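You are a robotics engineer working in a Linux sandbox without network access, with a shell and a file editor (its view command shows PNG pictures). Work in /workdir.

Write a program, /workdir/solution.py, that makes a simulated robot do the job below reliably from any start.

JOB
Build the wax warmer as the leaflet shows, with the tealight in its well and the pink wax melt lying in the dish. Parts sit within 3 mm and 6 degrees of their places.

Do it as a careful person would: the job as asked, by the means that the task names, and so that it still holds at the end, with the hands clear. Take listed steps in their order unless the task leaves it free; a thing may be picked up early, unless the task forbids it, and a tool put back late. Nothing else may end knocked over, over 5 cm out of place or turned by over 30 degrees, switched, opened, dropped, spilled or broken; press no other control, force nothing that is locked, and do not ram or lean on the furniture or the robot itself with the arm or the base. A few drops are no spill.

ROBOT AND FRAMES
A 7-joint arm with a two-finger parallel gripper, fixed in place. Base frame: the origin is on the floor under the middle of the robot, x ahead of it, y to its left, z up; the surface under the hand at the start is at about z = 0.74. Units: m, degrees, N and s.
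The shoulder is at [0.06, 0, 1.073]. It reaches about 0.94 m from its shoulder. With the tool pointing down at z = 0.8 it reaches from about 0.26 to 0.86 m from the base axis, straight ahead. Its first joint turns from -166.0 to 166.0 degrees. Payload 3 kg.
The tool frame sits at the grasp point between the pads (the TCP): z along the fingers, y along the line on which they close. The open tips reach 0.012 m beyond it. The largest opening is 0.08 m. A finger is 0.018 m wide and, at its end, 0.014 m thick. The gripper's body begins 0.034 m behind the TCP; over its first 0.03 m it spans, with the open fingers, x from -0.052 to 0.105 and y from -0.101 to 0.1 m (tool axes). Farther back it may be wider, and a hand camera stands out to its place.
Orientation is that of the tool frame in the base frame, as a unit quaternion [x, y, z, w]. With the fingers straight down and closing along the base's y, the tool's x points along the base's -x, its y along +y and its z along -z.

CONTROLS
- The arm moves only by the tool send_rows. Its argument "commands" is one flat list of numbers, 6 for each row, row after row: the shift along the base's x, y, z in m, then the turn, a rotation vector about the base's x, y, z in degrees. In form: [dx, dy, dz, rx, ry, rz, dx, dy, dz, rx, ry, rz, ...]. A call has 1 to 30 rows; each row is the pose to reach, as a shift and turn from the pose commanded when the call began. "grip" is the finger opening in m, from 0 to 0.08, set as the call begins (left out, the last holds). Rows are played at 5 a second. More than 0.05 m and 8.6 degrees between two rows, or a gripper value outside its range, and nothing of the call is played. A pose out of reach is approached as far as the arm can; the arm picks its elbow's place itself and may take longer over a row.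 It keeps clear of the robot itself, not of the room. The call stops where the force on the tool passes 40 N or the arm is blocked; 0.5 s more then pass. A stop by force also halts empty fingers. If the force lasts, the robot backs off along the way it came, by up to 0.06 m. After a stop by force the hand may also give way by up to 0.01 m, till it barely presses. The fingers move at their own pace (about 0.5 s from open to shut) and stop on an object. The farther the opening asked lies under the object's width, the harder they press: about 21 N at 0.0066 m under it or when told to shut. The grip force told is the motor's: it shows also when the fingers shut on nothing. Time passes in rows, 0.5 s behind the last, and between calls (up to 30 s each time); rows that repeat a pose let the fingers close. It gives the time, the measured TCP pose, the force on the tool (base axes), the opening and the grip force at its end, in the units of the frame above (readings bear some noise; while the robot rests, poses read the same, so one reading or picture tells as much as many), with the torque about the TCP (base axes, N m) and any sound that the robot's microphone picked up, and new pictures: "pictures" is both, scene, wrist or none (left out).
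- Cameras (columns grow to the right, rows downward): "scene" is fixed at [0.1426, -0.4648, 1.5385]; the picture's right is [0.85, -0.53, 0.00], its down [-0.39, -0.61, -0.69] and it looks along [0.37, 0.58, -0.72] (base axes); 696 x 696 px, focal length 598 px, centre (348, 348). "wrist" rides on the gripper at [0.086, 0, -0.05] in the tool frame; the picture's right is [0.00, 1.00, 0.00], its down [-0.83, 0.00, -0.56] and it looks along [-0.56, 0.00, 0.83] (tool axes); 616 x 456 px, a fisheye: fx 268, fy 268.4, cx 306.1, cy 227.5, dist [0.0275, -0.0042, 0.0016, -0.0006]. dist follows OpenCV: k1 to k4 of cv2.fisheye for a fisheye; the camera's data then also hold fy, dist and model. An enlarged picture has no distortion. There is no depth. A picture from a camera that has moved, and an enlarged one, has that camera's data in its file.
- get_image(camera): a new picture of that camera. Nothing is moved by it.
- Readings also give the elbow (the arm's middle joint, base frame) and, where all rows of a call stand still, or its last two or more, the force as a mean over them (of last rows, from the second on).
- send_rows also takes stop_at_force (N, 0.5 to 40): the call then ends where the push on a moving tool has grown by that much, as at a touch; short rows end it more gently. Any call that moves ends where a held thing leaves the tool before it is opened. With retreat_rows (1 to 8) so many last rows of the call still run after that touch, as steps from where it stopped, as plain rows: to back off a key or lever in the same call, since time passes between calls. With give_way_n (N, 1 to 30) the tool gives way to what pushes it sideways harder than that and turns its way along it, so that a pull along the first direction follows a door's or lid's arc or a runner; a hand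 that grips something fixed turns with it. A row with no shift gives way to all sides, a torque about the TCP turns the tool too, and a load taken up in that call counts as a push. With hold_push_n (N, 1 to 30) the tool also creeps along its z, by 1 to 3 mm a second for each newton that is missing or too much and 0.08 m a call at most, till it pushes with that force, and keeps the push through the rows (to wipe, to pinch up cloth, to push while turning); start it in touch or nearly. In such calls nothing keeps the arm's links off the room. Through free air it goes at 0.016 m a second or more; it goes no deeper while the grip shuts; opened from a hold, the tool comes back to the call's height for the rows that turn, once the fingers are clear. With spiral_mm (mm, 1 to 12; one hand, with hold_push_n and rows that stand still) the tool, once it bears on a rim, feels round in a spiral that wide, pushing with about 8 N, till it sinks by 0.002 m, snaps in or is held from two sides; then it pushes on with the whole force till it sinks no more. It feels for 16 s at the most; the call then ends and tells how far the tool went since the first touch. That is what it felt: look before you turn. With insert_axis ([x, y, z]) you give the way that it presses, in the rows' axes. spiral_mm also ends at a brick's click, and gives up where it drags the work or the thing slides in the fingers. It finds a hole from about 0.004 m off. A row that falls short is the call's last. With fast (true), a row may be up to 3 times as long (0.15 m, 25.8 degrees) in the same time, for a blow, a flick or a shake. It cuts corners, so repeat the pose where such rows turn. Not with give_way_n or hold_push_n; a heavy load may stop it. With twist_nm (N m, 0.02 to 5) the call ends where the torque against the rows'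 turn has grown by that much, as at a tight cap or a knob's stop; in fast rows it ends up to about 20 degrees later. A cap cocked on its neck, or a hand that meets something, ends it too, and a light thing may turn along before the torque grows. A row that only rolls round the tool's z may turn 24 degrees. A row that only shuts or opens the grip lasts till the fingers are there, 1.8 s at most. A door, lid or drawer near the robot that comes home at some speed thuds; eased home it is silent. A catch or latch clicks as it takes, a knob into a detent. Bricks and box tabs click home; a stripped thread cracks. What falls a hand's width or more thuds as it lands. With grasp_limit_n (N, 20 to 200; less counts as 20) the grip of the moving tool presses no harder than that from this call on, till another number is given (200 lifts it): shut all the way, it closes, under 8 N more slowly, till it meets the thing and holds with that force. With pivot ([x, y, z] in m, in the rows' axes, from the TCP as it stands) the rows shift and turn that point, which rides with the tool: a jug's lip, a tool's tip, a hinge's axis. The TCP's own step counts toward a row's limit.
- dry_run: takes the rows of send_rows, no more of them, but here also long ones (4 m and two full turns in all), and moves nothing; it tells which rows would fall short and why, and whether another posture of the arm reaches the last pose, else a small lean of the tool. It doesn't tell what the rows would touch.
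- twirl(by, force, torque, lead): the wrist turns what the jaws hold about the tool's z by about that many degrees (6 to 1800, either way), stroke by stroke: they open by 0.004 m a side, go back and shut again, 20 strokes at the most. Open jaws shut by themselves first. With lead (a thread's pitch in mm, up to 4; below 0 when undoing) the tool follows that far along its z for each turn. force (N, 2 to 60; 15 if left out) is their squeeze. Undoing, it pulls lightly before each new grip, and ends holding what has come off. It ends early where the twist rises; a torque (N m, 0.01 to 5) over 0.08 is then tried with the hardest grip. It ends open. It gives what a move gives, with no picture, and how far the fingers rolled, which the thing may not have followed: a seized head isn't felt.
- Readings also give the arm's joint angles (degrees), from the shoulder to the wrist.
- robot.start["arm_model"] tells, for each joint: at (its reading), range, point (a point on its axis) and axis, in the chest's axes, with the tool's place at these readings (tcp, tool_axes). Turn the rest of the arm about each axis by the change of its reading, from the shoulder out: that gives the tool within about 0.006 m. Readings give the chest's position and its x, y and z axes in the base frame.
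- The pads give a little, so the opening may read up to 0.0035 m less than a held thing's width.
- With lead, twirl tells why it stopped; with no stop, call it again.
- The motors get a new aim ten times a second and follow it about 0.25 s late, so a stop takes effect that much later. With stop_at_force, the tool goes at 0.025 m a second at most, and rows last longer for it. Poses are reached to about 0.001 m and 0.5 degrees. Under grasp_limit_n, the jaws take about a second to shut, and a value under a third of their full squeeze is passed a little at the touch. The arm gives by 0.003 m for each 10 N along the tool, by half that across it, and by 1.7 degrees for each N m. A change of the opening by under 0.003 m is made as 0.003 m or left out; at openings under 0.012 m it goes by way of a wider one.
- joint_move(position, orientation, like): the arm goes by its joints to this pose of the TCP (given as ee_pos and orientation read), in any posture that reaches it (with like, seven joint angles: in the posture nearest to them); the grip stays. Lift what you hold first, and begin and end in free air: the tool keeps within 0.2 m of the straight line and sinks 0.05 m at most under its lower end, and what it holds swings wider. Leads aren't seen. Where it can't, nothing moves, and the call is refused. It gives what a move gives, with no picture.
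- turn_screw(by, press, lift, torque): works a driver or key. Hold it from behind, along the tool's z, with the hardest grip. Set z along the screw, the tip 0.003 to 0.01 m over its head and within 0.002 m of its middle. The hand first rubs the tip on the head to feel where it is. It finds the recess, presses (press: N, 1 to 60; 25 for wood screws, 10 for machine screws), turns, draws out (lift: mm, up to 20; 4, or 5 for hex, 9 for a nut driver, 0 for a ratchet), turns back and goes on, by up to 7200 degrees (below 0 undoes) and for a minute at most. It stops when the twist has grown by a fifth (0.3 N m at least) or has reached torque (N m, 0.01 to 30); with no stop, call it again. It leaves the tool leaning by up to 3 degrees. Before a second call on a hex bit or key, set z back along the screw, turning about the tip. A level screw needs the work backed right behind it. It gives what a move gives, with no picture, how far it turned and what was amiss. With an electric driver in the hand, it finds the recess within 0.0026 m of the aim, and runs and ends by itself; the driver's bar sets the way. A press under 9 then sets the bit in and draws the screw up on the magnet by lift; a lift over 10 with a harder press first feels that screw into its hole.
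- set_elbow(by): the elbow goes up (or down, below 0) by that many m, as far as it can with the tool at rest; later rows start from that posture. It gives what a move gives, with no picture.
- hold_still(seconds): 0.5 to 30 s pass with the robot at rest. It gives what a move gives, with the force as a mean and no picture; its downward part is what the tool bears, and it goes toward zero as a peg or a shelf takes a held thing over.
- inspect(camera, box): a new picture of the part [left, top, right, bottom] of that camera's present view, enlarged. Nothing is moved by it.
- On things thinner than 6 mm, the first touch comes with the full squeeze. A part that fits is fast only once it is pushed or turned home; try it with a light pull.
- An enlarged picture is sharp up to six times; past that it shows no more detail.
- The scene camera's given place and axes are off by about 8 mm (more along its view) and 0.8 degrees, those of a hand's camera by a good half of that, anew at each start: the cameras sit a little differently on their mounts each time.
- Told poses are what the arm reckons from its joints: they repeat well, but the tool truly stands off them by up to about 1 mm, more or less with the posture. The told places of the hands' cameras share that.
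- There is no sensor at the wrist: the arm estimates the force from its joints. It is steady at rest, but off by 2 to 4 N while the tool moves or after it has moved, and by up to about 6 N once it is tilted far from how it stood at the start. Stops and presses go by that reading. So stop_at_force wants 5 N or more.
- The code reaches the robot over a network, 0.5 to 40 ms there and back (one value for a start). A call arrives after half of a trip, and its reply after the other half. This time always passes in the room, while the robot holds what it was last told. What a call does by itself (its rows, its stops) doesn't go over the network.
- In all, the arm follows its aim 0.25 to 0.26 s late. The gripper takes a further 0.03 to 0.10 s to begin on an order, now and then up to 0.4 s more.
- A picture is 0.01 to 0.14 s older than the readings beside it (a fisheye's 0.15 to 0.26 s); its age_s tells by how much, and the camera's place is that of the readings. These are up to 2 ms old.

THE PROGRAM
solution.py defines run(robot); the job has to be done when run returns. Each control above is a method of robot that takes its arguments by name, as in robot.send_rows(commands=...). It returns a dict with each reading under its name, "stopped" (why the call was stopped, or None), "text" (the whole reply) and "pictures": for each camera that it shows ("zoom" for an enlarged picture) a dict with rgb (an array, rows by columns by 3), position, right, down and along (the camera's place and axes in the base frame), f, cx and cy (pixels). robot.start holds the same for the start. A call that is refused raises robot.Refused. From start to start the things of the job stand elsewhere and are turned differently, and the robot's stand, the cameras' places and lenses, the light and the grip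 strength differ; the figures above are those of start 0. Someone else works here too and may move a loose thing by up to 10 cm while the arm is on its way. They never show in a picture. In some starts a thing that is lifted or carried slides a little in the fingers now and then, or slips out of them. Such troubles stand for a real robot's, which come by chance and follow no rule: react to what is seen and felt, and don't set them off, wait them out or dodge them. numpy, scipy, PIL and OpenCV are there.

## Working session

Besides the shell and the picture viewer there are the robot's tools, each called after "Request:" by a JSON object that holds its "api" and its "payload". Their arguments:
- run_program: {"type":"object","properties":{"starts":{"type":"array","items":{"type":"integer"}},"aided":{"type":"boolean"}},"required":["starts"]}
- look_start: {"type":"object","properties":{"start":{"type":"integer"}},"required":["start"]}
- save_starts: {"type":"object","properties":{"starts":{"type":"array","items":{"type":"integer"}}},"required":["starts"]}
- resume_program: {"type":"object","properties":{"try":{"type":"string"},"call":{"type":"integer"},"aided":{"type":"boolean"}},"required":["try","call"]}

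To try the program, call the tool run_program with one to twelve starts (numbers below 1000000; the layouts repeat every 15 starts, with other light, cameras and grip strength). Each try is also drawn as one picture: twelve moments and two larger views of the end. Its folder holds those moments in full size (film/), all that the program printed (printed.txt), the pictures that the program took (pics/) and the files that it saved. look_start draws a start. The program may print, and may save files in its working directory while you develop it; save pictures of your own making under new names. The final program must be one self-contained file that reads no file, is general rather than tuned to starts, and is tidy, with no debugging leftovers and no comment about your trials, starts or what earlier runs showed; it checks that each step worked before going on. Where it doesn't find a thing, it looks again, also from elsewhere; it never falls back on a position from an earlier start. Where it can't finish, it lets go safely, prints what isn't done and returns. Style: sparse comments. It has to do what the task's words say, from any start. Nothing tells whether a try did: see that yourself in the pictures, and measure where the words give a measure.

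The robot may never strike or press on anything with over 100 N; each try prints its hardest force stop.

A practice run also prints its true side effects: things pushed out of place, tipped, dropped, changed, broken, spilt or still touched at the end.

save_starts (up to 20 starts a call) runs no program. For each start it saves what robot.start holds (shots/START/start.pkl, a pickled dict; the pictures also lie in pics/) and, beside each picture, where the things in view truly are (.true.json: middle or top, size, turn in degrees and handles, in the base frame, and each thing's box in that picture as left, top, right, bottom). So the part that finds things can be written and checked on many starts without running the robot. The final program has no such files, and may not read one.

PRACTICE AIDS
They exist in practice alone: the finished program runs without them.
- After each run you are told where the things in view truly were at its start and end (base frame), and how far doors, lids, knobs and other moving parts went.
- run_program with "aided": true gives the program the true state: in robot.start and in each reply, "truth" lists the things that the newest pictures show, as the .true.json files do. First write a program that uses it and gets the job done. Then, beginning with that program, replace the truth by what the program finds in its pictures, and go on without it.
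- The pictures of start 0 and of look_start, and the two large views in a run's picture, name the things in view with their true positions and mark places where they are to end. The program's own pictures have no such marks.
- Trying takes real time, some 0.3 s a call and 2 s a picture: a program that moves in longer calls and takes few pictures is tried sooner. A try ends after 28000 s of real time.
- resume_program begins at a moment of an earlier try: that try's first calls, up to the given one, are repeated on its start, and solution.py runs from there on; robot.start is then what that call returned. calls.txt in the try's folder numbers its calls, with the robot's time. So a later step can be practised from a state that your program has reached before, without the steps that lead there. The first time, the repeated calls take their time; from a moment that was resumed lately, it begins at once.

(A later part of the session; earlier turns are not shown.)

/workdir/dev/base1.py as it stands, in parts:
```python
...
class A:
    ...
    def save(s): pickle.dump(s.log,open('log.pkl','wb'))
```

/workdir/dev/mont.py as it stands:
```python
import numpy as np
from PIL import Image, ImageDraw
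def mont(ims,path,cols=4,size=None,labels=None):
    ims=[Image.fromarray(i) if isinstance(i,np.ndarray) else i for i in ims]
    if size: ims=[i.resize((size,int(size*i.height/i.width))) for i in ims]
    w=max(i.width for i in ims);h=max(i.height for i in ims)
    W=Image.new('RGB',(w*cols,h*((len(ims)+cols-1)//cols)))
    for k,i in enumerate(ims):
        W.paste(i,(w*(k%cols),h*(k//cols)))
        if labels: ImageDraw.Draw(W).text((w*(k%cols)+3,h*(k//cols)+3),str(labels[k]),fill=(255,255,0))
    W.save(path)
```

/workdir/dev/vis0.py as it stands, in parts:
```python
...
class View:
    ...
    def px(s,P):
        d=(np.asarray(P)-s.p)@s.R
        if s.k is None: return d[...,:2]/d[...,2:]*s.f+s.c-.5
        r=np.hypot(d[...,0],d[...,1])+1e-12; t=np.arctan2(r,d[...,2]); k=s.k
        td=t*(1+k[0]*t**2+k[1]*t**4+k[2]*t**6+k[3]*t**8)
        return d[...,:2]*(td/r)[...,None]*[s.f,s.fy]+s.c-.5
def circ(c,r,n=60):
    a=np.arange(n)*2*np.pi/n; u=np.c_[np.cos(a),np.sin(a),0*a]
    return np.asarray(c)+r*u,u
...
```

```bash
cd /workdir; grep -v "mean force" runs/004_start7/printed.txt | cut -c1-260 | sed 's/stopped in row.*got/STOP/' | head -62; python3 - <<'E'
import pickle,sys
sys.path.insert(0,'dev')
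from mont import mont
L=pickle.load(open('runs/004_start7/log.pkl','rb'))
D={l['name']:l for l in L}
n=['tea_heldz','tea_over','tea_in','tea_done','post_grip','post_held','post_over','post_in','post_side','ring_pre','ring_held','ring_side','dish_pre','dish_held','dish_side','hand']
mont([D[k]['pic']['rgb'] for k in n],'a.png',4,480,n)
E
```

```text
go [0.4947 0.1229 0.82  ]  err [ 0.2 -0.1  0. ] [-0.2  0.1  0.1]  2.5 [1.6, -1.4, 0.6] 0.08 0.1
go [0.4947 0.1229 0.82  ]  err [ 0.   0.  -0.1] [0.  0.  0.1]  3.3 [1.8, -0.9, 0.1] 0.08 0.1
go [0.4947 0.1229 0.82  ]  err [ 0.  -0.1 -0.1] [0.  0.  0.1]  4.0 [1.7, -0.9, 0.3] 0.08 0.0
go [0.4947 0.1229 0.82  ]  err [ 0.  -0.1 -0.1] [0.  0.  0.1]  5.7 [1.6, -1.1, 0.1] 0.08 0.0
go [0.495  0.1229 0.82  ]  err [-0.3 -0.1 -0.1] [0.  0.  0.1]  6.4 [1.6, -0.9, 0.0] 0.08 0.0
go [0.4953 0.1229 0.82  ]  err [-0.6 -0.1 -0.1] [0.  0.  0.1]  7.1 [1.8, -1.0, -0.1] 0.08 0.2
go [0.4956 0.1229 0.82  ]  err [ 0.5  0.  -0.2] [0.  0.  0.1]  7.8 [1.5, -1.0, 0.2] 0.08 0.0
go [0.4959 0.1229 0.82  ]  err [0.2 0.1 0. ] [0.  0.  0.1]  8.6 [1.5, -0.9, -0.1] 0.08 0.0
go [0.4959 0.1226 0.82  ]  err [ 0.2  0.4 -0.1] [0.  0.  0.1]  9.3 [1.4, -1.0, 0.0] 0.08 0.0
go [0.4959 0.1223 0.82  ]  err [ 0.2  0.7 -0.1] [0.  0.  0.1]  10.0 [1.4, -0.9, 0.2] 0.08 0.1
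go [0.4959 0.122  0.82  ]  err [ 0.4 -0.6 -0.1] [0.  0.  0.1]  10.7 [1.7, -1.8, -0.3] 0.08 0.0
go [0.4947 0.1229 0.761 ]  err [ 0.4 -0.1 -0.1] [0.  0.  0.1]  11.6 [2.2, 0.0, -0.3] 0.08 0.0
go [0.4947 0.1229 0.761 ] {'grip': 0.0} err [-0.1 -0.1 -0.3] [0.  0.  0.1]  13.2 [2.5, 0.6, -1.6] 0.0363 19.8
go [0.4947 0.1229 0.811 ]  err [-0.5 -0.3  0.3] [0.  0.  0.1]  14.1 [3.1, -0.4, -1.0] 0.0363 19.8
   TRUTH [('tealight', [0.494, 0.122, 0.798], 150.0, 0, [0.79, 0.807])]
go [ 0.5769 -0.0229  0.79  ]  err [-0.2 -0.4 -0.1] [0.  0.1 0.2]  15.6 [0.6, 0.8, -0.2] 0.0363 19.8
go [ 0.5769 -0.0229  0.765 ] {'stop_at_force': 6} err [ 0.  -0.9 11.6] [0.  0.  0.1] STOP 17.1 [1.7, 0.7, 0.2] 0.036
   TEXT ["STOP"]
   TRUTH [('tealight', [0.576, -0.024, 0.764], 150.0, 0, [0.756, 0.772])]
go [ 0.5769 -0.0238  0.7766]  err [0. 0. 0.] [0. 0. 0.]  17.8 [1.7, 0.8, 0.2] 0.0363 19.8
go [ 0.5769 -0.0238  0.7766] {'grip': 0.06} err [0. 0. 0.] [0. 0. 0.]  18.8 [1.5, 0.7, 0.1] 0.0605 0.1
go [ 0.5769 -0.0238  0.8766]  err [-0.7  0.8 -0.6] [0. 0. 0.]  19.9 [1.4, -0.5, -0.3] 0.0605 0.0
   TRUTH [('tealight', [0.576, -0.024, 0.764], 150.0, 0, [0.756, 0.772])]
go [0.6189 0.2163 0.87  ] {'grip': 0.04} err [ 0.3  0.9 -0.6] [-0.2 -0.1 -0.1]  21.8 [2.9, -0.1, -1.8] 0.0402 0.1
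go [0.6189 0.2163 0.808 ]  err [0.3 0.7 0.7] [-0.  -0.2  0. ]  22.7 [1.0, 1.0, 0.4] 0.0402 0.1
go [0.6189 0.2163 0.808 ] {'grip': 0.0} err [0.1 0.6 0.5] [-0.  -0.2  0. ]  24.1 [0.8, 0.2, 0.0] 0.0117 19.9
go [0.6189 0.2163 0.838 ]  err [-0.5  0.7 -0.8] [ 0.1 -0.1  0. ]  25.4 [-0.5, -0.5, -1.2] 0.0121 20.1
go [0.6189 0.2163 0.898 ]  err [-0.6  1.2 -0.3] [-0.  -0.1  0. ]  26.3 [0.4, -0.5, -0.7] 0.0121 20.5
   TRUTH [('brass post', [0.635, 0.257, 0.788], -113.0, 0, [0.746, 0.831]), ('brass post', [0.618, 0.217, 0.878], -113.0, 0, [0.835, 0.92]), ('brass post', [0.6, 0.174, 0.788], -113.0, 0, [0.746, 0.831]), ('post holder', [0.618, 0.216, 0.751], -113.0, 0, [0.74
go [ 0.5319 -0.0132  0.9   ]  err [-0.3  0.2 -0.7] [ 0.1 -0.1  0. ]  28.3 [0.5, 0.0, -0.6] 0.0121 20.0
go [ 0.5319 -0.0132  0.827 ]  err [-0.2  0.9  0.4] [-0.  -0.2  0. ]  29.2 [2.5, -0.8, -0.2] 0.0121 19.7
go [ 0.5319 -0.0132  0.8   ] {'stop_at_force': 8} err [ 0.2  0.7 24. ] [ 0.1 -0.1  0. ] STOP 30.3 [0.9, 0.9, 0.0] 0.
   TEXT ["STOP"]
   TRUTH [('brass post', [0.635, 0.257, 0.788], -113.0, 0, [0.746, 0.831]), ('brass post', [0.531, -0.013, 0.805], -113.0, 1, [0.762, 0.847]), ('brass post', [0.6, 0.174, 0.788], -113.0, 0, [0.746, 0.831]), ('post holder', [0.618, 0.216, 0.751], -113.0, 0, [0.
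go [ 0.5321 -0.0125  0.824 ] {'hold_push_n': 8, 'spiral_mm': 3} err [  0.7  -2.8 -15.1] [-0.1  0.  -0. ] stopped in row 3: it sank and bears again, or is held from two sides; the commanded pose is now the measured one 35.8 [0.7, -0.4, -0.5] 0.0121 20.3
   TRUTH [('brass post', [0.635, 0.257, 0.788], -113.0, 0, [0.746, 0.831]), ('brass post', [0.532, -0.015, 0.79], -112.0, 2, [0.747, 0.832]), ('brass post', [0.6, 0.174, 0.788], -113.0, 0, [0.746, 0.831]), ('post holder', [0.618, 0.216, 0.751], -113.0, 0, [0.7
go [ 0.5328 -0.0153  0.8089] {'grip': 0.04} err [0. 0. 0.] [0. 0. 0.]  36.8 [0.4, -0.4, -0.8] 0.0402 0.0
go [ 0.5328 -0.0153  0.8889]  err [-0.4  0.2  0.1] [-0.  -0.2  0. ]  37.7 [0.5, -0.3, -0.3] 0.0402 0.1
   TRUTH [('brass post', [0.635, 0.257, 0.788], -113.0, 0, [0.746, 0.831]), ('brass post', [0.531, -0.014, 0.789], -113.0, 0, [0.747, 0.832]), ('brass post', [0.6, 0.174, 0.788], -113.0, 0, [0.746, 0.831]), ('post holder', [0.618, 0.216, 0.751], -113.0, 0, [0.
go [ 0.631 -0.192  0.89 ] {'grip': 0.046} err [ 0.   0.3 -0.6] [ 0.1 -0.1  0. ]  39.4 [2.3, 0.1, -0.5] 0.046 0.0
go [ 0.631 -0.192  0.757]  err [ 0.2 -0.2 -0.3] [-0.1 -0.1 -0.2]  40.8 [2.2, -0.8, -0.4] 0.046 0.1
go [ 0.631 -0.192  0.757] {'grip': 0.0} err [-0.3  0.  -0.4] [-0.1 -0.2 -0.2]  42.1 [1.5, 0.0, 0.4] 0.0254 20.5
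go [ 0.631 -0.192  0.837]  err [-0.5  0.5  0. ] [ 0.  -0.1 -0.2]  43.4 [1.4, -0.8, -0.4] 0.0254 19.9
   TRUTH [('dish ring', [0.629, -0.235, 0.835], -64.0, 0, [0.832, 0.839]), ('ring rest', [0.63, -0.229, 0.746], -84.0, 0, [0.74, 0.752])]
go [ 0.631 -0.192  0.837]  err [-0.3  0.5 -0.1] [ 0.  -0.1 -0.2]  46.2 [1.3, -1.1, 0.0] 0.0254 19.8
   TRUTH [('dish ring', [0.629, -0.235, 0.835], -64.0, 0, [0.832, 0.839]), ('ring rest', [0.63, -0.229, 0.746], -84.0, 0, [0.74, 0.752])]
go [ 0.631 -0.192  0.755] {'stop_at_force': 6} err [-0.4  0.4  1.3] [ 0.  -0.1 -0.2] STOP 50.4 [1.9, -0.3, 1.8] 0.02
   TEXT ["STOP"]
go [ 0.6306 -0.1916  0.7563] {'grip': 0.046} err [0. 0. 0.] [0. 0. 0.]  51.3 [2.7, -0.7, 1.6] 0.046 0.1
go [ 0.6306 -0.1916  0.8563]  err [-0.1 -0.1 -0.6] [ 0.   0.  -0.1]  52.4 [0.1, -1.0, -0.7] 0.046 0.1
   TRUTH [('dish ring', [0.629, -0.236, 0.755], -64.0, 0, [0.752, 0.758]), ('ring rest', [0.63, -0.229, 0.746], -84.0, 0, [0.74, 0.752])]
go [ 0.646 -0.421  0.86 ] {'grip': 0.03} err [ 0.4 -0.4  0. ] [ 0.1 -0.   0. ]  54.1 [2.2, 1.3, 0.5] 0.03 0.1
go [ 0.646 -0.421  0.768]  err [ 0.1 -0.5  0.5] [0. 0. 0.]  55.4 [1.8, -0.8, 0.6] 0.03 0.0
go [ 0.646 -0.421  0.768] {'grip': 0.0} err [ 0.3 -0.8  1.8] [-0.5 -0.1 -0.1]  56.8 [0.1, 0.0, 3.5] 0.0074 19.9
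   TRUTH [('dish ring', [0.629, -0.236, 0.755], -64.0, 0, [0.752, 0.758]), ('wax dish', [0.645, -0.459, 0.755], -57.0, 1, [0.74, 0.77])]
go [ 0.646 -0.421  0.848]  err [ 0.3 -0.1  0.3] [ 0.1 -0.   0. ]  58.1 [1.3, -0.1, -1.1] 0.0051 20.0
   TRUTH [('dish ring', [0.629, -0.236, 0.755], -64.0, 0, [0.752, 0.758]), ('wax dish', [0.645, -0.456, 0.824], -56.0, 15, [0.795, 0.852])]
go [ 0.646 -0.421  0.765] {'stop_at_force': 6} err [ 1.3  0.1 18.7] [-0.7 -0.2 -0.1] STOP 61.8 [2.3, -1.8, 2.2] 0.00
   TEXT ["STOP"]
go [ 0.6473 -0.4209  0.7837] {'grip': 0.03} err [-0.8 -0.5 -1.2] [ 0.7 -0.   0. ]  62.7 [2.0, -1.9, 0.6] 0.03 0.1
go [ 0.6473 -0.4209  0.8837]  err [-1.   0.1 -1.6] [ 0.7 -0.   0. ]  63.8 [1.7, -0.9, -0.9] 0.03 0.1
   TRUTH [('dish ring', [0.629, -0.236, 0.755], -64.0, 0, [0.752, 0.758]), ('wax dish', [0.645, -0.453, 0.755], -56.0, 0, [0.74, 0.769])]
```

View /workdir/a.png

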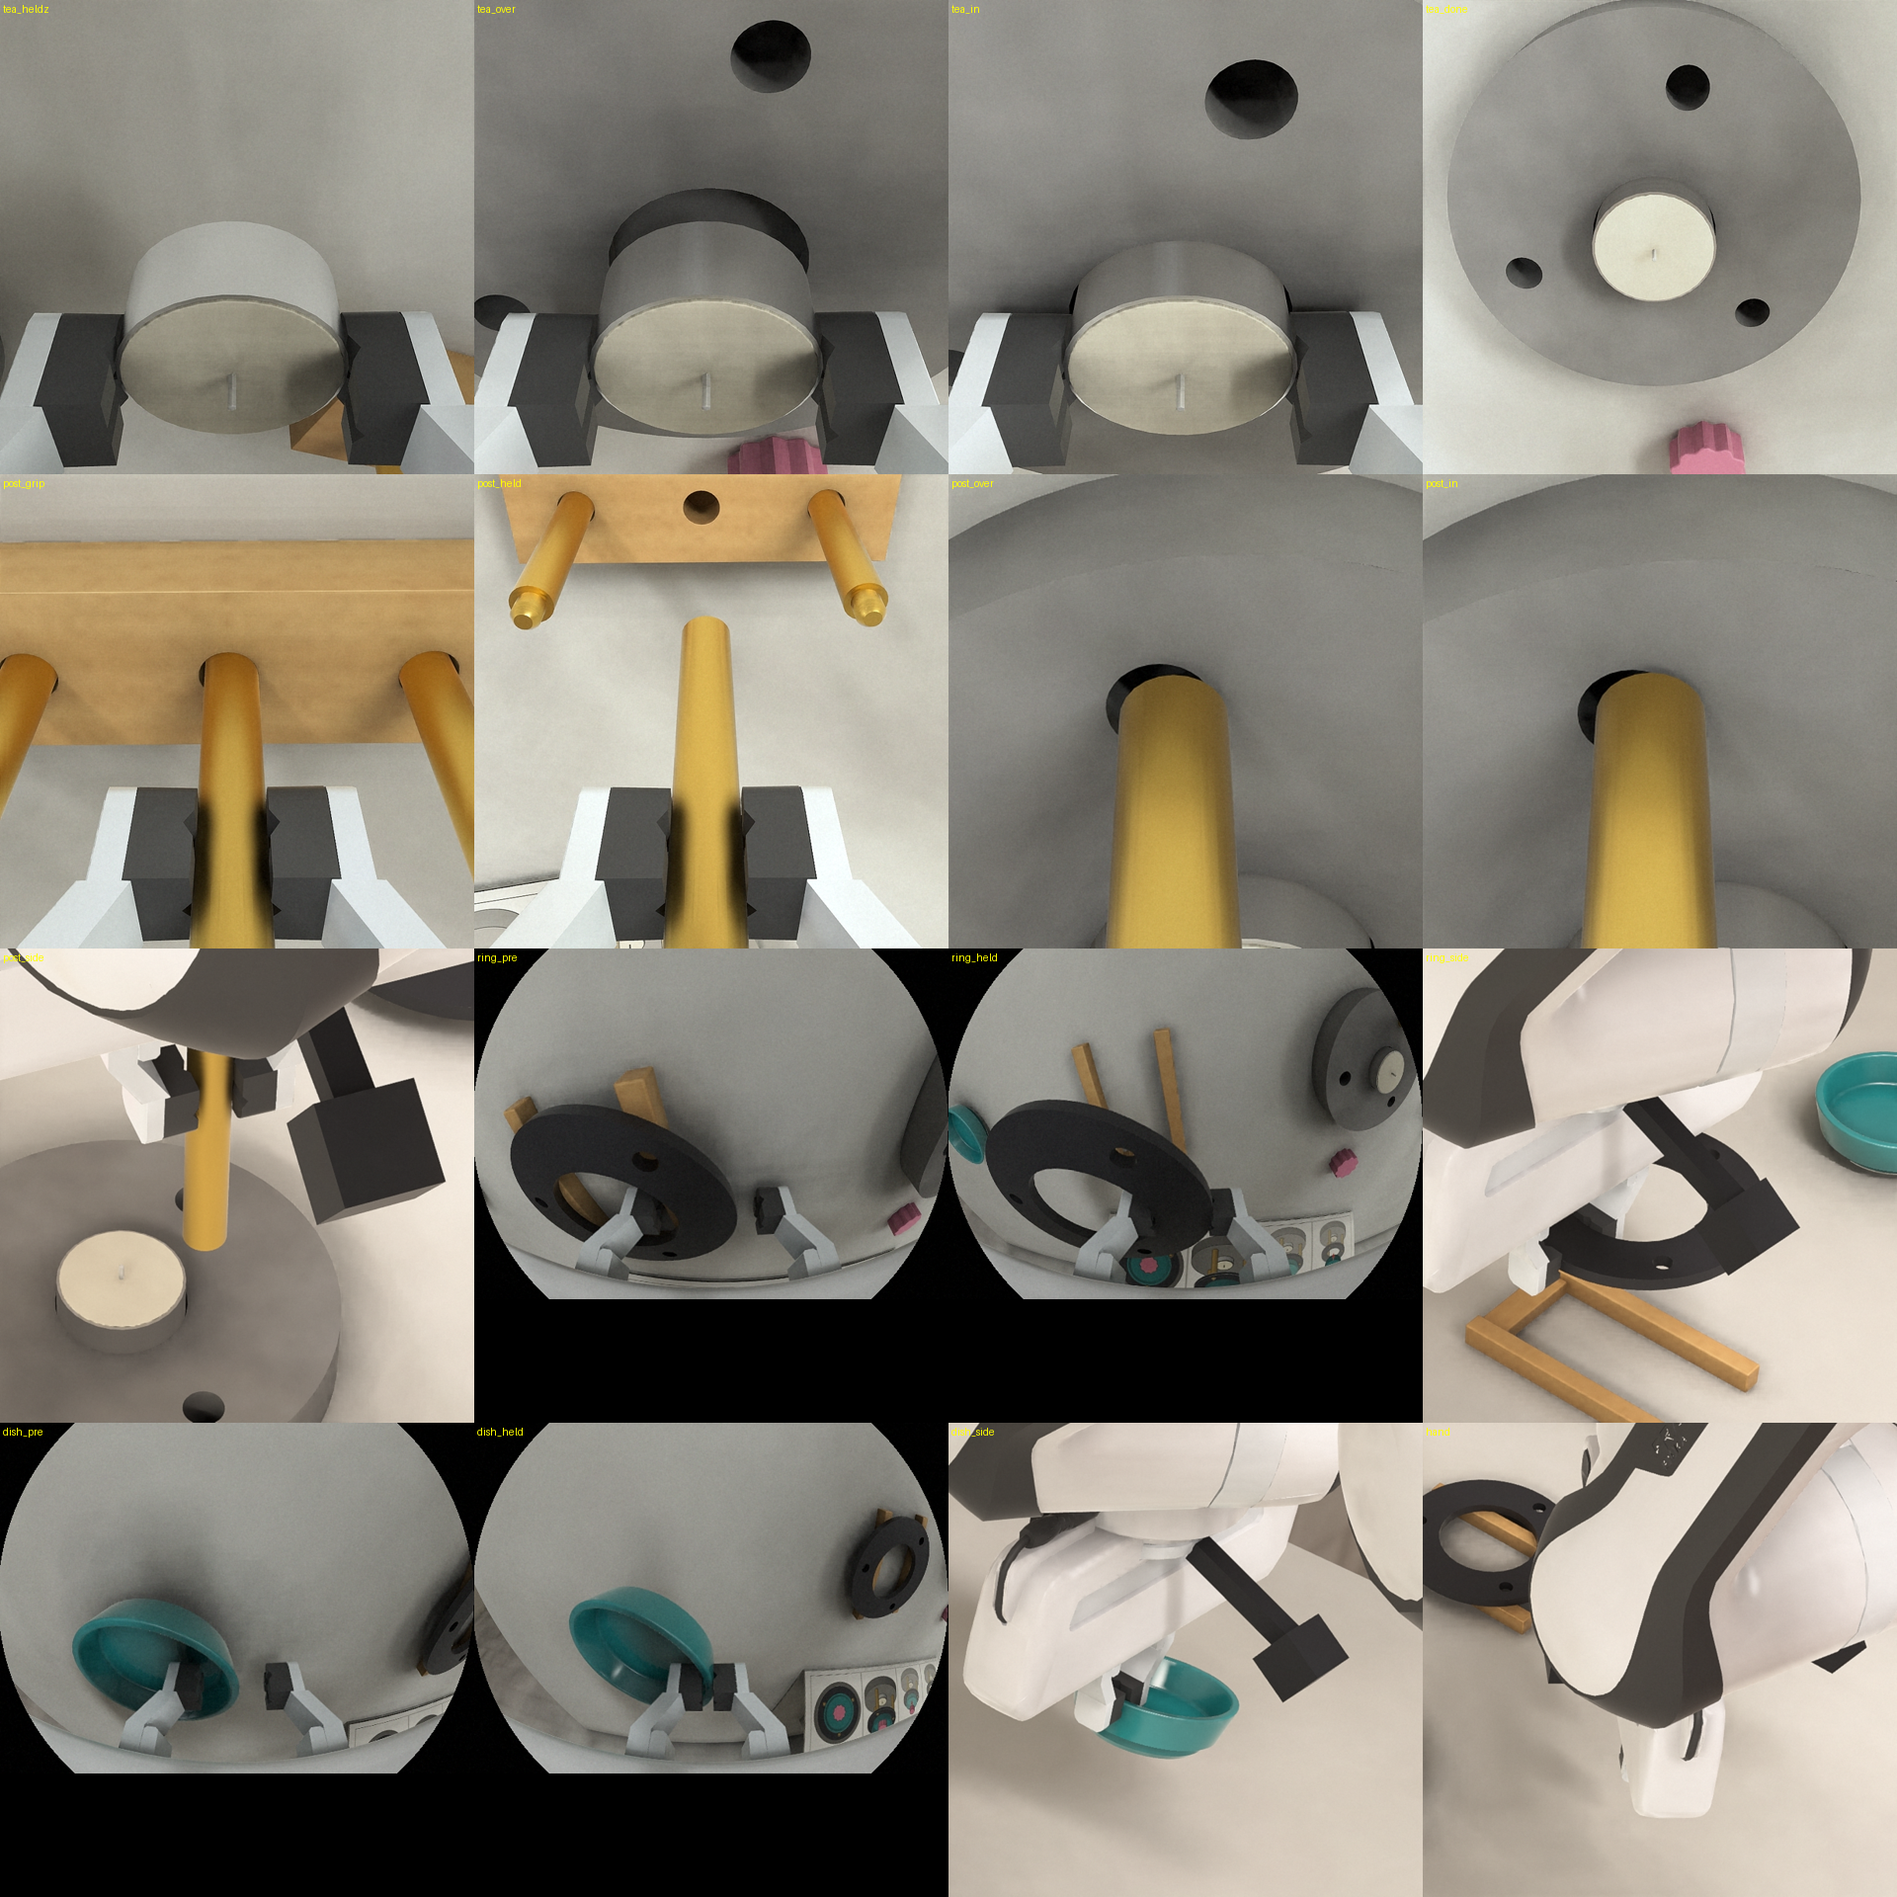

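Request:
{"api": "save_starts", "payload": {"starts": [15,16,17,18,19,20,21,22,23,24,25,26,27,28,29,30,31,32,33,34]}}

```text
shots/15: start.pkl, pics/000_scene.true.json, pics/000_wrist.true.json
shots/16: start.pkl, pics/000_scene.true.json, pics/000_wrist.true.json
shots/17: start.pkl, pics/000_scene.true.json, pics/000_wrist.true.json
shots/18: start.pkl, pics/000_scene.true.json, pics/000_wrist.true.json
shots/19: start.pkl, pics/000_scene.true.json, pics/000_wrist.true.json
shots/20: start.pkl, pics/000_scene.true.json, pics/000_wrist.true.json
shots/21: start.pkl, pics/000_scene.true.json, pics/000_wrist.true.json
shots/22: start.pkl, pics/000_scene.true.json, pics/000_wrist.true.json
shots/23: start.pkl, pics/000_scene.true.json, pics/000_wrist.true.json
shots/24: start.pkl, pics/000_scene.true.json, pics/000_wrist.true.json
shots/25: start.pkl, pics/000_scene.true.json, pics/000_wrist.true.json
shots/26: start.pkl, pics/000_scene.true.json, pics/000_wrist.true.json
shots/27: start.pkl, pics/000_scene.true.json, pics/000_wrist.true.json
shots/28: start.pkl, pics/000_scene.true.json, pics/000_wrist.true.json
shots/29: start.pkl, pics/000_scene.true.json, pics/000_wrist.true.json
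shots/30: start.pkl, pics/000_scene.true.json, pics/000_wrist.true.json
shots/31: start.pkl, pics/000_scene.true.json, pics/000_wrist.true.json
shots/32: start.pkl, pics/000_scene.true.json, pics/000_wrist.true.json
shots/33: start.pkl, pics/000_scene.true.json, pics/000_wrist.true.json
shots/34: start.pkl, pics/000_scene.true.json, pics/000_wrist.true.json
```

Request:
{"api": "save_starts", "payload": {"starts": [35,36,37,38,39,40,41,42,43,44,45,46,47,48,49,50,51,52,53,54]}}

```text
shots/35: start.pkl, pics/000_scene.true.json, pics/000_wrist.true.json
shots/36: start.pkl, pics/000_scene.true.json, pics/000_wrist.true.json
shots/37: start.pkl, pics/000_scene.true.json, pics/000_wrist.true.json
shots/38: start.pkl, pics/000_scene.true.json, pics/000_wrist.true.json
shots/39: start.pkl, pics/000_scene.true.json, pics/000_wrist.true.json
shots/40: start.pkl, pics/000_scene.true.json, pics/000_wrist.true.json
shots/41: start.pkl, pics/000_scene.true.json, pics/000_wrist.true.json
shots/42: start.pkl, pics/000_scene.true.json, pics/000_wrist.true.json
shots/43: start.pkl, pics/000_scene.true.json, pics/000_wrist.true.json
shots/44: start.pkl, pics/000_scene.true.json, pics/000_wrist.true.json
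shots/45: start.pkl, pics/000_scene.true.json, pics/000_wrist.true.json
shots/46: start.pkl, pics/000_scene.true.json, pics/000_wrist.true.json
shots/47: start.pkl, pics/000_scene.true.json, pics/000_wrist.true.json
shots/48: start.pkl, pics/000_scene.true.json, pics/000_wrist.true.json
shots/49: start.pkl, pics/000_scene.true.json, pics/000_wrist.true.json
shots/50: start.pkl, pics/000_scene.true.json, pics/000_wrist.true.json
shots/51: start.pkl, pics/000_scene.true.json, pics/000_wrist.true.json
shots/52: start.pkl, pics/000_scene.true.json, pics/000_wrist.true.json
shots/53: start.pkl, pics/000_scene.true.json, pics/000_wrist.true.json
shots/54: start.pkl, pics/000_scene.true.json, pics/000_wrist.true.json
```

```bash
cd /workdir; cat > dev/col.py <<'E'
import sys,pickle,json; sys.path.insert(0,'dev')
from vis0 import *; from mont import mont
np.set_printoptions(precision=2,suppress=True,linewidth=150)
S={}
for s in range(55):
    st=pickle.load(open(f'shots/{s}/start.pkl','rb'))
    for c in('scene','wrist'):
        v=View(st['pictures'][c]); lg=np.log(cv2.GaussianBlur(v.rgb.astype(np.float32),(0,0),.8)+8)
        F=np.dstack([lg.mean(2),lg[...,0]-lg[...,1],lg[...,2]-lg[...,1]])
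        def at(P):
            q=v.px(P).astype(np.float32).reshape(1,-1,2); return np.median(cv2.remap(F,q[...,0],q[...,1],1)[0],0)
        for t in json.load(open(f'shots/{s}/pics/000_{c}.true.json'))['things']:
            b=t['box']; 
            if c=='wrist' and (b[3]>305 or b[0]<40 or b[2]>580): continue
            n=t['name']; P=np.array(t['centre']); P[2]=t['foot_top_z'][1]
            r={'warmer foot':(.035,.09),'tealight':(.008,.045),'wax melt':(.006,.045),'dish ring':(.044,.09),'wax dish':(.02,.07),'post holder':(.015,.09),'brass post':(.001,.12)}.get(n)
            if not r: continue
            # use the picture box to cancel the camera error
            if n in('tealight','wax melt','brass post'):
                Pc=np.array(t['centre']); d=np.array([(b[0]+b[2])/2-.5,(b[1]+b[3])/2-.5])-v.px(Pc); v.c=v.c+d
                if n=='brass post': P[2]-=.025
            else: d=0
            bg=at(circ([P[0],P[1],.74],r[1])[0]); S.setdefault((n,c),[]).append(at(circ(P,r[0])[0])-bg); S.setdefault(('table',c),[]).append(bg)
            v.c=v.c-d
for k,x in sorted(S.items()):
    x=np.array(x); print(k,len(x),*[np.percentile(x[:,i],[2,10,50,90,98]) for i in range(3)])
L=pickle.load(open('runs/003_start7/log.pkl','rb'))
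for l in L[:40:3]:
    lg=np.log(l['pic']['rgb'].astype(np.float32)+8); m=lg.mean(2)>4.3
    print(l['name'],np.median(lg.mean(2)[m]),np.median((lg[...,0]-lg[...,1])[m]),np.median((lg[...,2]-lg[...,1])[m]))
ims=[pickle.load(open(f'shots/{s}/start.pkl','rb'))['pictures']['wrist']['rgb'] for s in range(15,35)]
mont(ims,'a.png',5,400,list(range(15,35)))
E
python3 dev/col.py
```

```text
Traceback (most recent call last):
  File "/workdir/dev/col.py", line 13, in <module>
    b=t['box'];
      ~^^^^^^^
KeyError: 'box'
```

View /workdir/a.png

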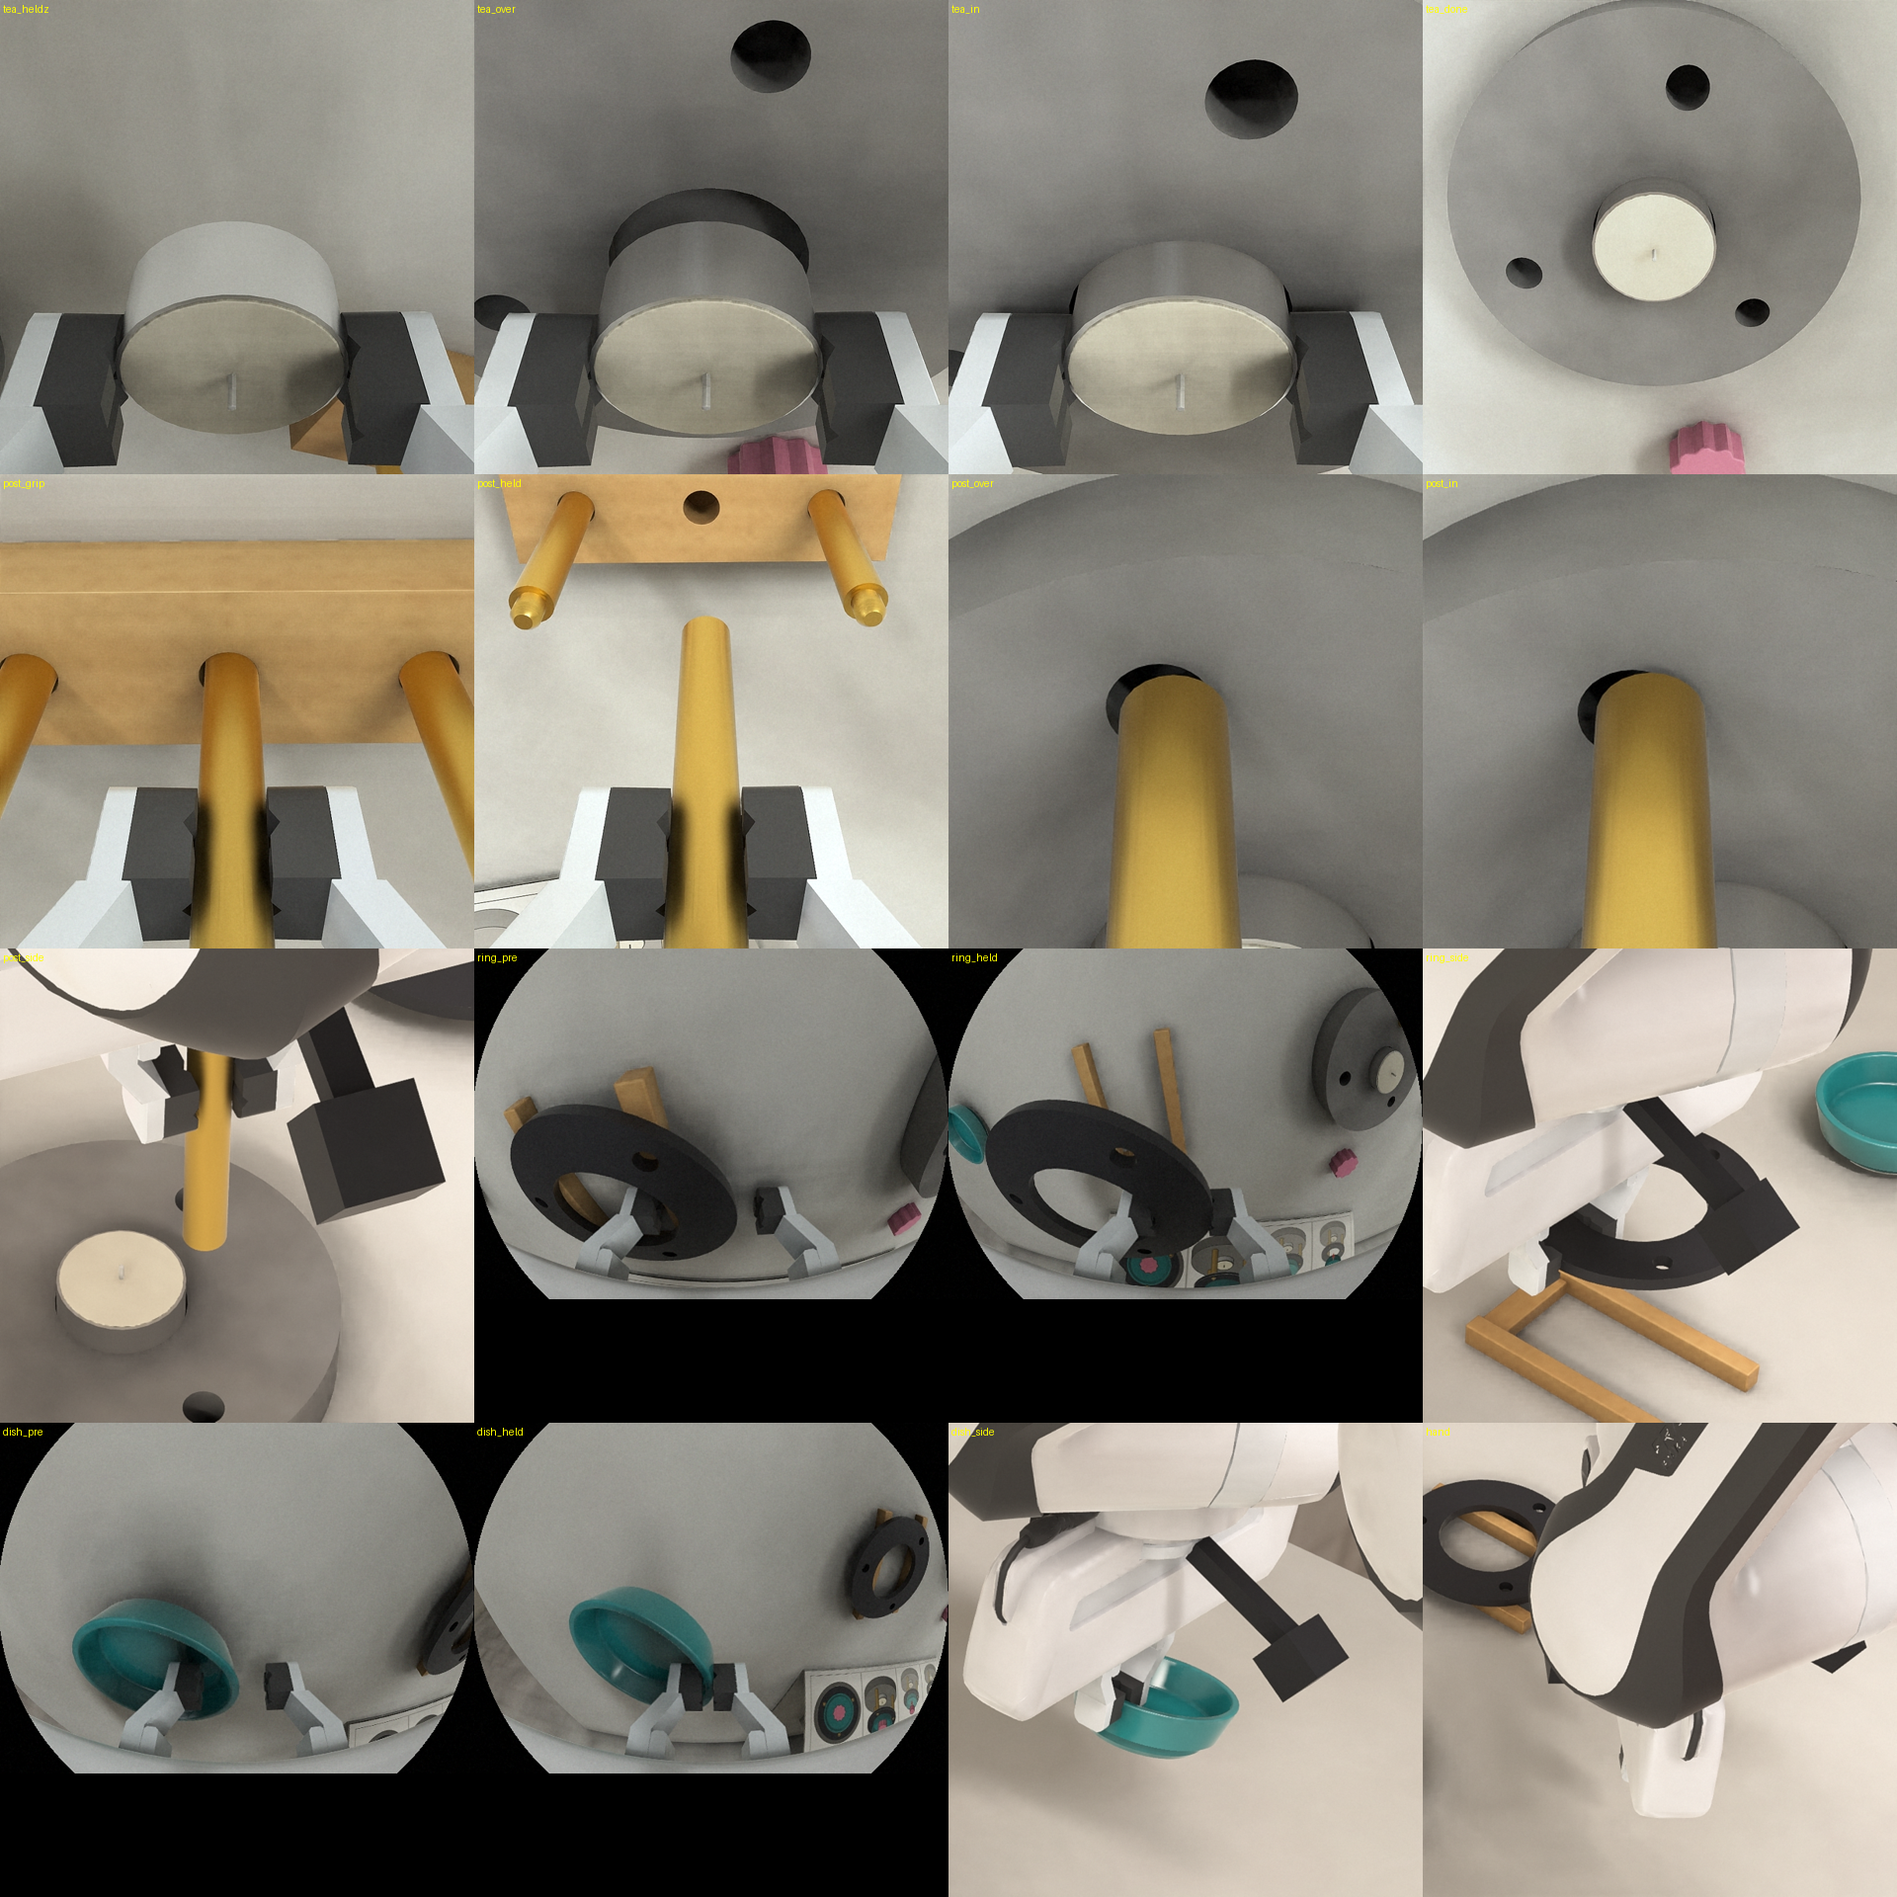

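```bash
cd /workdir; sed -i "s/b=t\['box'\]; /b=t.get('box')\n            if not b: continue/" dev/col.py; sed -i "s/mont(ims,'a.png',5,400/mont(ims[:15],'a.png',5,320/" dev/col.py; python3 dev/col.py; python3 - <<'E'
import json
for s in (0,15,30,45,7,22):
    print(s,[(t['name'][-4:],t['centre'][:2]) for t in json.load(open(f'/workdir/shots/{s}/pics/000_scene.true.json'))['things']][:8:2])
E
```

```text
('brass post', 'scene') 165 [-0.89 -0.78 -0.65 -0.52 -0.46] [0.2  0.22 0.25 0.3  0.33] [-0.87 -0.81 -0.71 -0.65 -0.6 ]
('brass post', 'wrist') 97 [-0.85 -0.73 -0.63 -0.56 -0.54] [0.16 0.2  0.23 0.27 0.29] [-0.79 -0.73 -0.64 -0.51 -0.41]
('dish ring', 'scene') 55 [-1.25 -1.2  -1.09 -0.33 -0.16] [0.   0.   0.01 0.01 0.02] [-0.   -0.    0.03  0.06  0.06]
('dish ring', 'wrist') 37 [-1.25 -1.23 -1.17 -1.13 -1.12] [0.   0.   0.01 0.01 0.02] [0.04 0.05 0.06 0.06 0.07]
('post holder', 'scene') 24 [-0.6  -0.56 -0.45 -0.32 -0.2 ] [0.1  0.18 0.22 0.23 0.24] [-0.55 -0.44 -0.37 -0.3  -0.13]
('post holder', 'wrist') 18 [-0.48 -0.47 -0.41 -0.36 -0.33] [0.21 0.21 0.23 0.24 0.24] [-0.39 -0.38 -0.37 -0.35 -0.35]
('table', 'scene') 464 [4.86 4.96 5.13 5.24 5.28] [0.   0.01 0.04 0.08 0.09] [-0.15 -0.12 -0.08 -0.06 -0.05]
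('table', 'wrist') 294 [4.87 4.95 5.13 5.29 5.35] [0.   0.01 0.04 0.07 0.1 ] [-0.12 -0.11 -0.08 -0.06 -0.04]
('tealight', 'scene') 55 [0.11 0.12 0.13 0.16 0.17] [0.01 0.01 0.02 0.02 0.02] [-0.06 -0.06 -0.06 -0.05 -0.05]
('tealight', 'wrist') 35 [0.11 0.12 0.13 0.15 0.18] [0.01 0.01 0.02 0.02 0.02] [-0.06 -0.06 -0.06 -0.05 -0.05]
('warmer foot', 'scene') 55 [-0.39 -0.39 -0.34 -0.26 -0.23] [0.   0.   0.01 0.01 0.01] [0.   0.   0.01 0.01 0.01]
('warmer foot', 'wrist') 43 [-0.39 -0.37 -0.33 -0.26 -0.24] [0.   0.   0.01 0.01 0.01] [0.   0.   0.01 0.01 0.01]
('wax dish', 'scene') 55 [-0.91 -0.83 -0.74 -0.5  -0.04] [-0.87 -0.86 -0.75 -0.4  -0.01] [-0.    0.02  0.04  0.05  0.06]
('wax dish', 'wrist') 22 [-0.86 -0.79 -0.74 -0.7  -0.62] [-0.92 -0.84 -0.72 -0.56 -0.51] [0.04 0.04 0.05 0.05 0.05]
('wax melt', 'scene') 55 [-0.15 -0.14 -0.12 -0.08 -0.06] [0.44 0.44 0.45 0.46 0.47] [0.2  0.2  0.21 0.21 0.22]
('wax melt', 'wrist') 42 [-0.16 -0.14 -0.12 -0.09 -0.06] [0.4  0.42 0.45 0.46 0.47] [0.18 0.19 0.2  0.21 0.21]
foot0_full 4.9267573 0.007168293 -0.052643776
foot1 4.9916573 0.009049892 -0.0515337
foot3_full 4.856728 0.009662151 -0.055350304
foot4 4.9219613 0.012499809 -0.055059433
foot6_full 4.97178 0.0064725876 -0.05055237
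foot7 4.8899865 0.011236191 -0.055059433
dish_ring1_full 4.964938 0.0066890717 -0.050430775
dish_ring2 5.139479 0.0053334236 -0.045348167
wax_dish1_full 4.892429 0.0070672035 -0.051293373
wax_dish2 5.0644155 -0.006389618 -0.03794527
wax_melt1_full 4.7677264 0.0110497475 -0.059188843
wax_melt2 4.8644395 0.03774023 -0.05480814
tealight1_full 4.867276 0.008097172 -0.05841112
tealight2 5.1509743 0.012987137 -0.063179016
0 [('foot', [0.61, 0.127]), ('post', [0.612, 0.307]), ('ight', [0.399, 0.253]), ('dish', [0.624, -0.266])]
15 [('foot', [0.61, 0.127]), ('post', [0.612, 0.307]), ('ight', [0.399, 0.253]), ('dish', [0.624, -0.266])]
30 [('foot', [0.61, 0.127]), ('post', [0.612, 0.307]), ('ight', [0.399, 0.253]), ('dish', [0.624, -0.266])]
45 [('foot', [0.61, 0.127]), ('post', [0.612, 0.307]), ('ight', [0.399, 0.253]), ('dish', [0.624, -0.266])]
7 [('foot', [0.576, -0.024]), ('post', [0.618, 0.215]), ('ight', [0.494, 0.122]), ('dish', [0.645, -0.461])]
22 [('foot', [0.576, -0.024]), ('post', [0.618, 0.215]), ('ight', [0.494, 0.122]), ('dish', [0.645, -0.461])]
```

```bash
cd /workdir; cat > dev/leaf0.py <<'E'
import sys,pickle,json; sys.path.insert(0,'dev')
from vis0 import *; from mont import mont
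from PIL import Image
np.set_printoptions(precision=4,suppress=True,linewidth=150)
pic=json.load(open('runs/002_start7/pics/001_zoom.json')); pic['rgb']=np.array(Image.open('runs/002_start7/pics/001_zoom.png').convert('RGB'))
v=View(pic)
st=pickle.load(open('shots/7/start.pkl','rb')); w=View(st['pictures']['scene'])
c=np.array([[818-696,389],[1072-696,278],[1017-696,80],[724-696,165]],float)
def pts(x,u,s):
    r=np.array([np.cos(x[2]),np.sin(x[2]),0]); n=np.array([-r[1],r[0],0]); up=n*np.cos(x[3])+[0,0,np.sin(x[3])]
    return np.array([x[0],x[1],x[5]])+np.asarray(u)[...,None]*r+np.asarray(s)[...,None]*up
r=least_squares(lambda x:(w.px(pts(x,[-.21,.21,.21,-.21],[0,0,x[4],x[4]]))-c).ravel(),[.81,-.08,np.radians(-98),1.1,.297,.74]); x=r.x
print(x,np.degrees(x[2:4]),r.fun, x[4]*np.sin(x[3]), x[4]*np.cos(x[3]))
U,S=np.meshgrid(np.arange(-.22,.22,.0005),np.arange(.31,-.01,-.0005)); q=v.px(pts(x,U,S)).astype(np.float32)
im=cv2.remap(v.rgb,q[...,0],q[...,1],1); Image.fromarray(im).save('a.png')
lg=np.log(cv2.GaussianBlur(im.astype(np.float32),(0,0),3)+8); a=lg[...,0]-lg[...,1]; b=lg[...,2]-lg[...,1]; a-=np.median(a); b-=np.median(b); L=lg.mean(2); L-=np.median(L)
for nm,m in(('pink',(a>.25)&(b>.12)),('teal',a<-.45),('dark',(L<-.8)&(a>-.2))):
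    n,lab,stt,cen=cv2.connectedComponentsWithStats(cv2.morphologyEx(m.astype(np.uint8),cv2.MORPH_OPEN,np.ones((9,9))))
    for i in range(1,n):
        mm=lab==i; d=cv2.distanceTransform(mm.astype(np.uint8),cv2.DIST_L2,3); k=np.unravel_index(d.argmax(),d.shape)
        if mm.sum()>150: print(nm,round(U[mm].mean(),3),round(S[mm].mean(),3),'r',round(np.sqrt(mm.sum()/np.pi)*.0005,3),'core',round(U[k],3),round(S[k],3),round(d.max()*.0005,3),np.round([L[k],a[k],b[k]],2))
E
python3 dev/leaf0.py
```

```text
[ 0.8301 -0.0773 -1.7218  1.0557  0.3045  0.7295] [-98.6542  60.4888] [-1.0444  0.1058  0.474   0.2244 -0.6011 -0.8972  1.0882  0.4894] 0.264977573590955 0.14998570109160153
pink -0.014 0.127 r 0.011 core -0.014 0.127 0.01 [-0.33  0.49  0.17]
pink 0.052 0.106 r 0.011 core 0.051 0.105 0.01 [-0.34  0.49  0.18]
pink -0.05 0.097 r 0.007 core -0.051 0.097 0.006 [-0.3   0.49  0.18]
pink 0.153 0.066 r 0.011 core 0.153 0.066 0.01 [-0.39  0.52  0.18]
teal -0.116 0.127 r 0.008 core -0.117 0.127 0.006 [-0.7  -0.75  0.01]
teal 0.035 0.109 r 0.011 core 0.031 0.109 0.007 [-0.8  -0.72  0.  ]
teal 0.066 0.102 r 0.013 core 0.073 0.107 0.007 [-0.96 -0.57  0.02]
teal -0.152 0.091 r 0.015 core -0.16 0.091 0.01 [-0.71 -0.76  0.01]
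teal 0.153 0.066 r 0.025 core 0.163 0.047 0.008 [-0.91 -0.72  0.  ]
dark 0.151 0.222 r 0.017 core 0.129 0.224 0.005 [-0.9  -0.01  0.02]
dark -0.186 0.177 r 0.006 core -0.188 0.179 0.004 [-0.87  0.02 -0.01]
dark 0.152 0.065 r 0.03 core 0.137 0.033 0.007 [-1.36 -0.01  0.04]
dark 0.053 0.086 r 0.018 core 0.024 0.087 0.007 [-1.25 -0.01  0.04]
dark 0.029 0.031 r 0.011 core 0.024 0.031 0.005 [-0.91  0.   -0.02]
```

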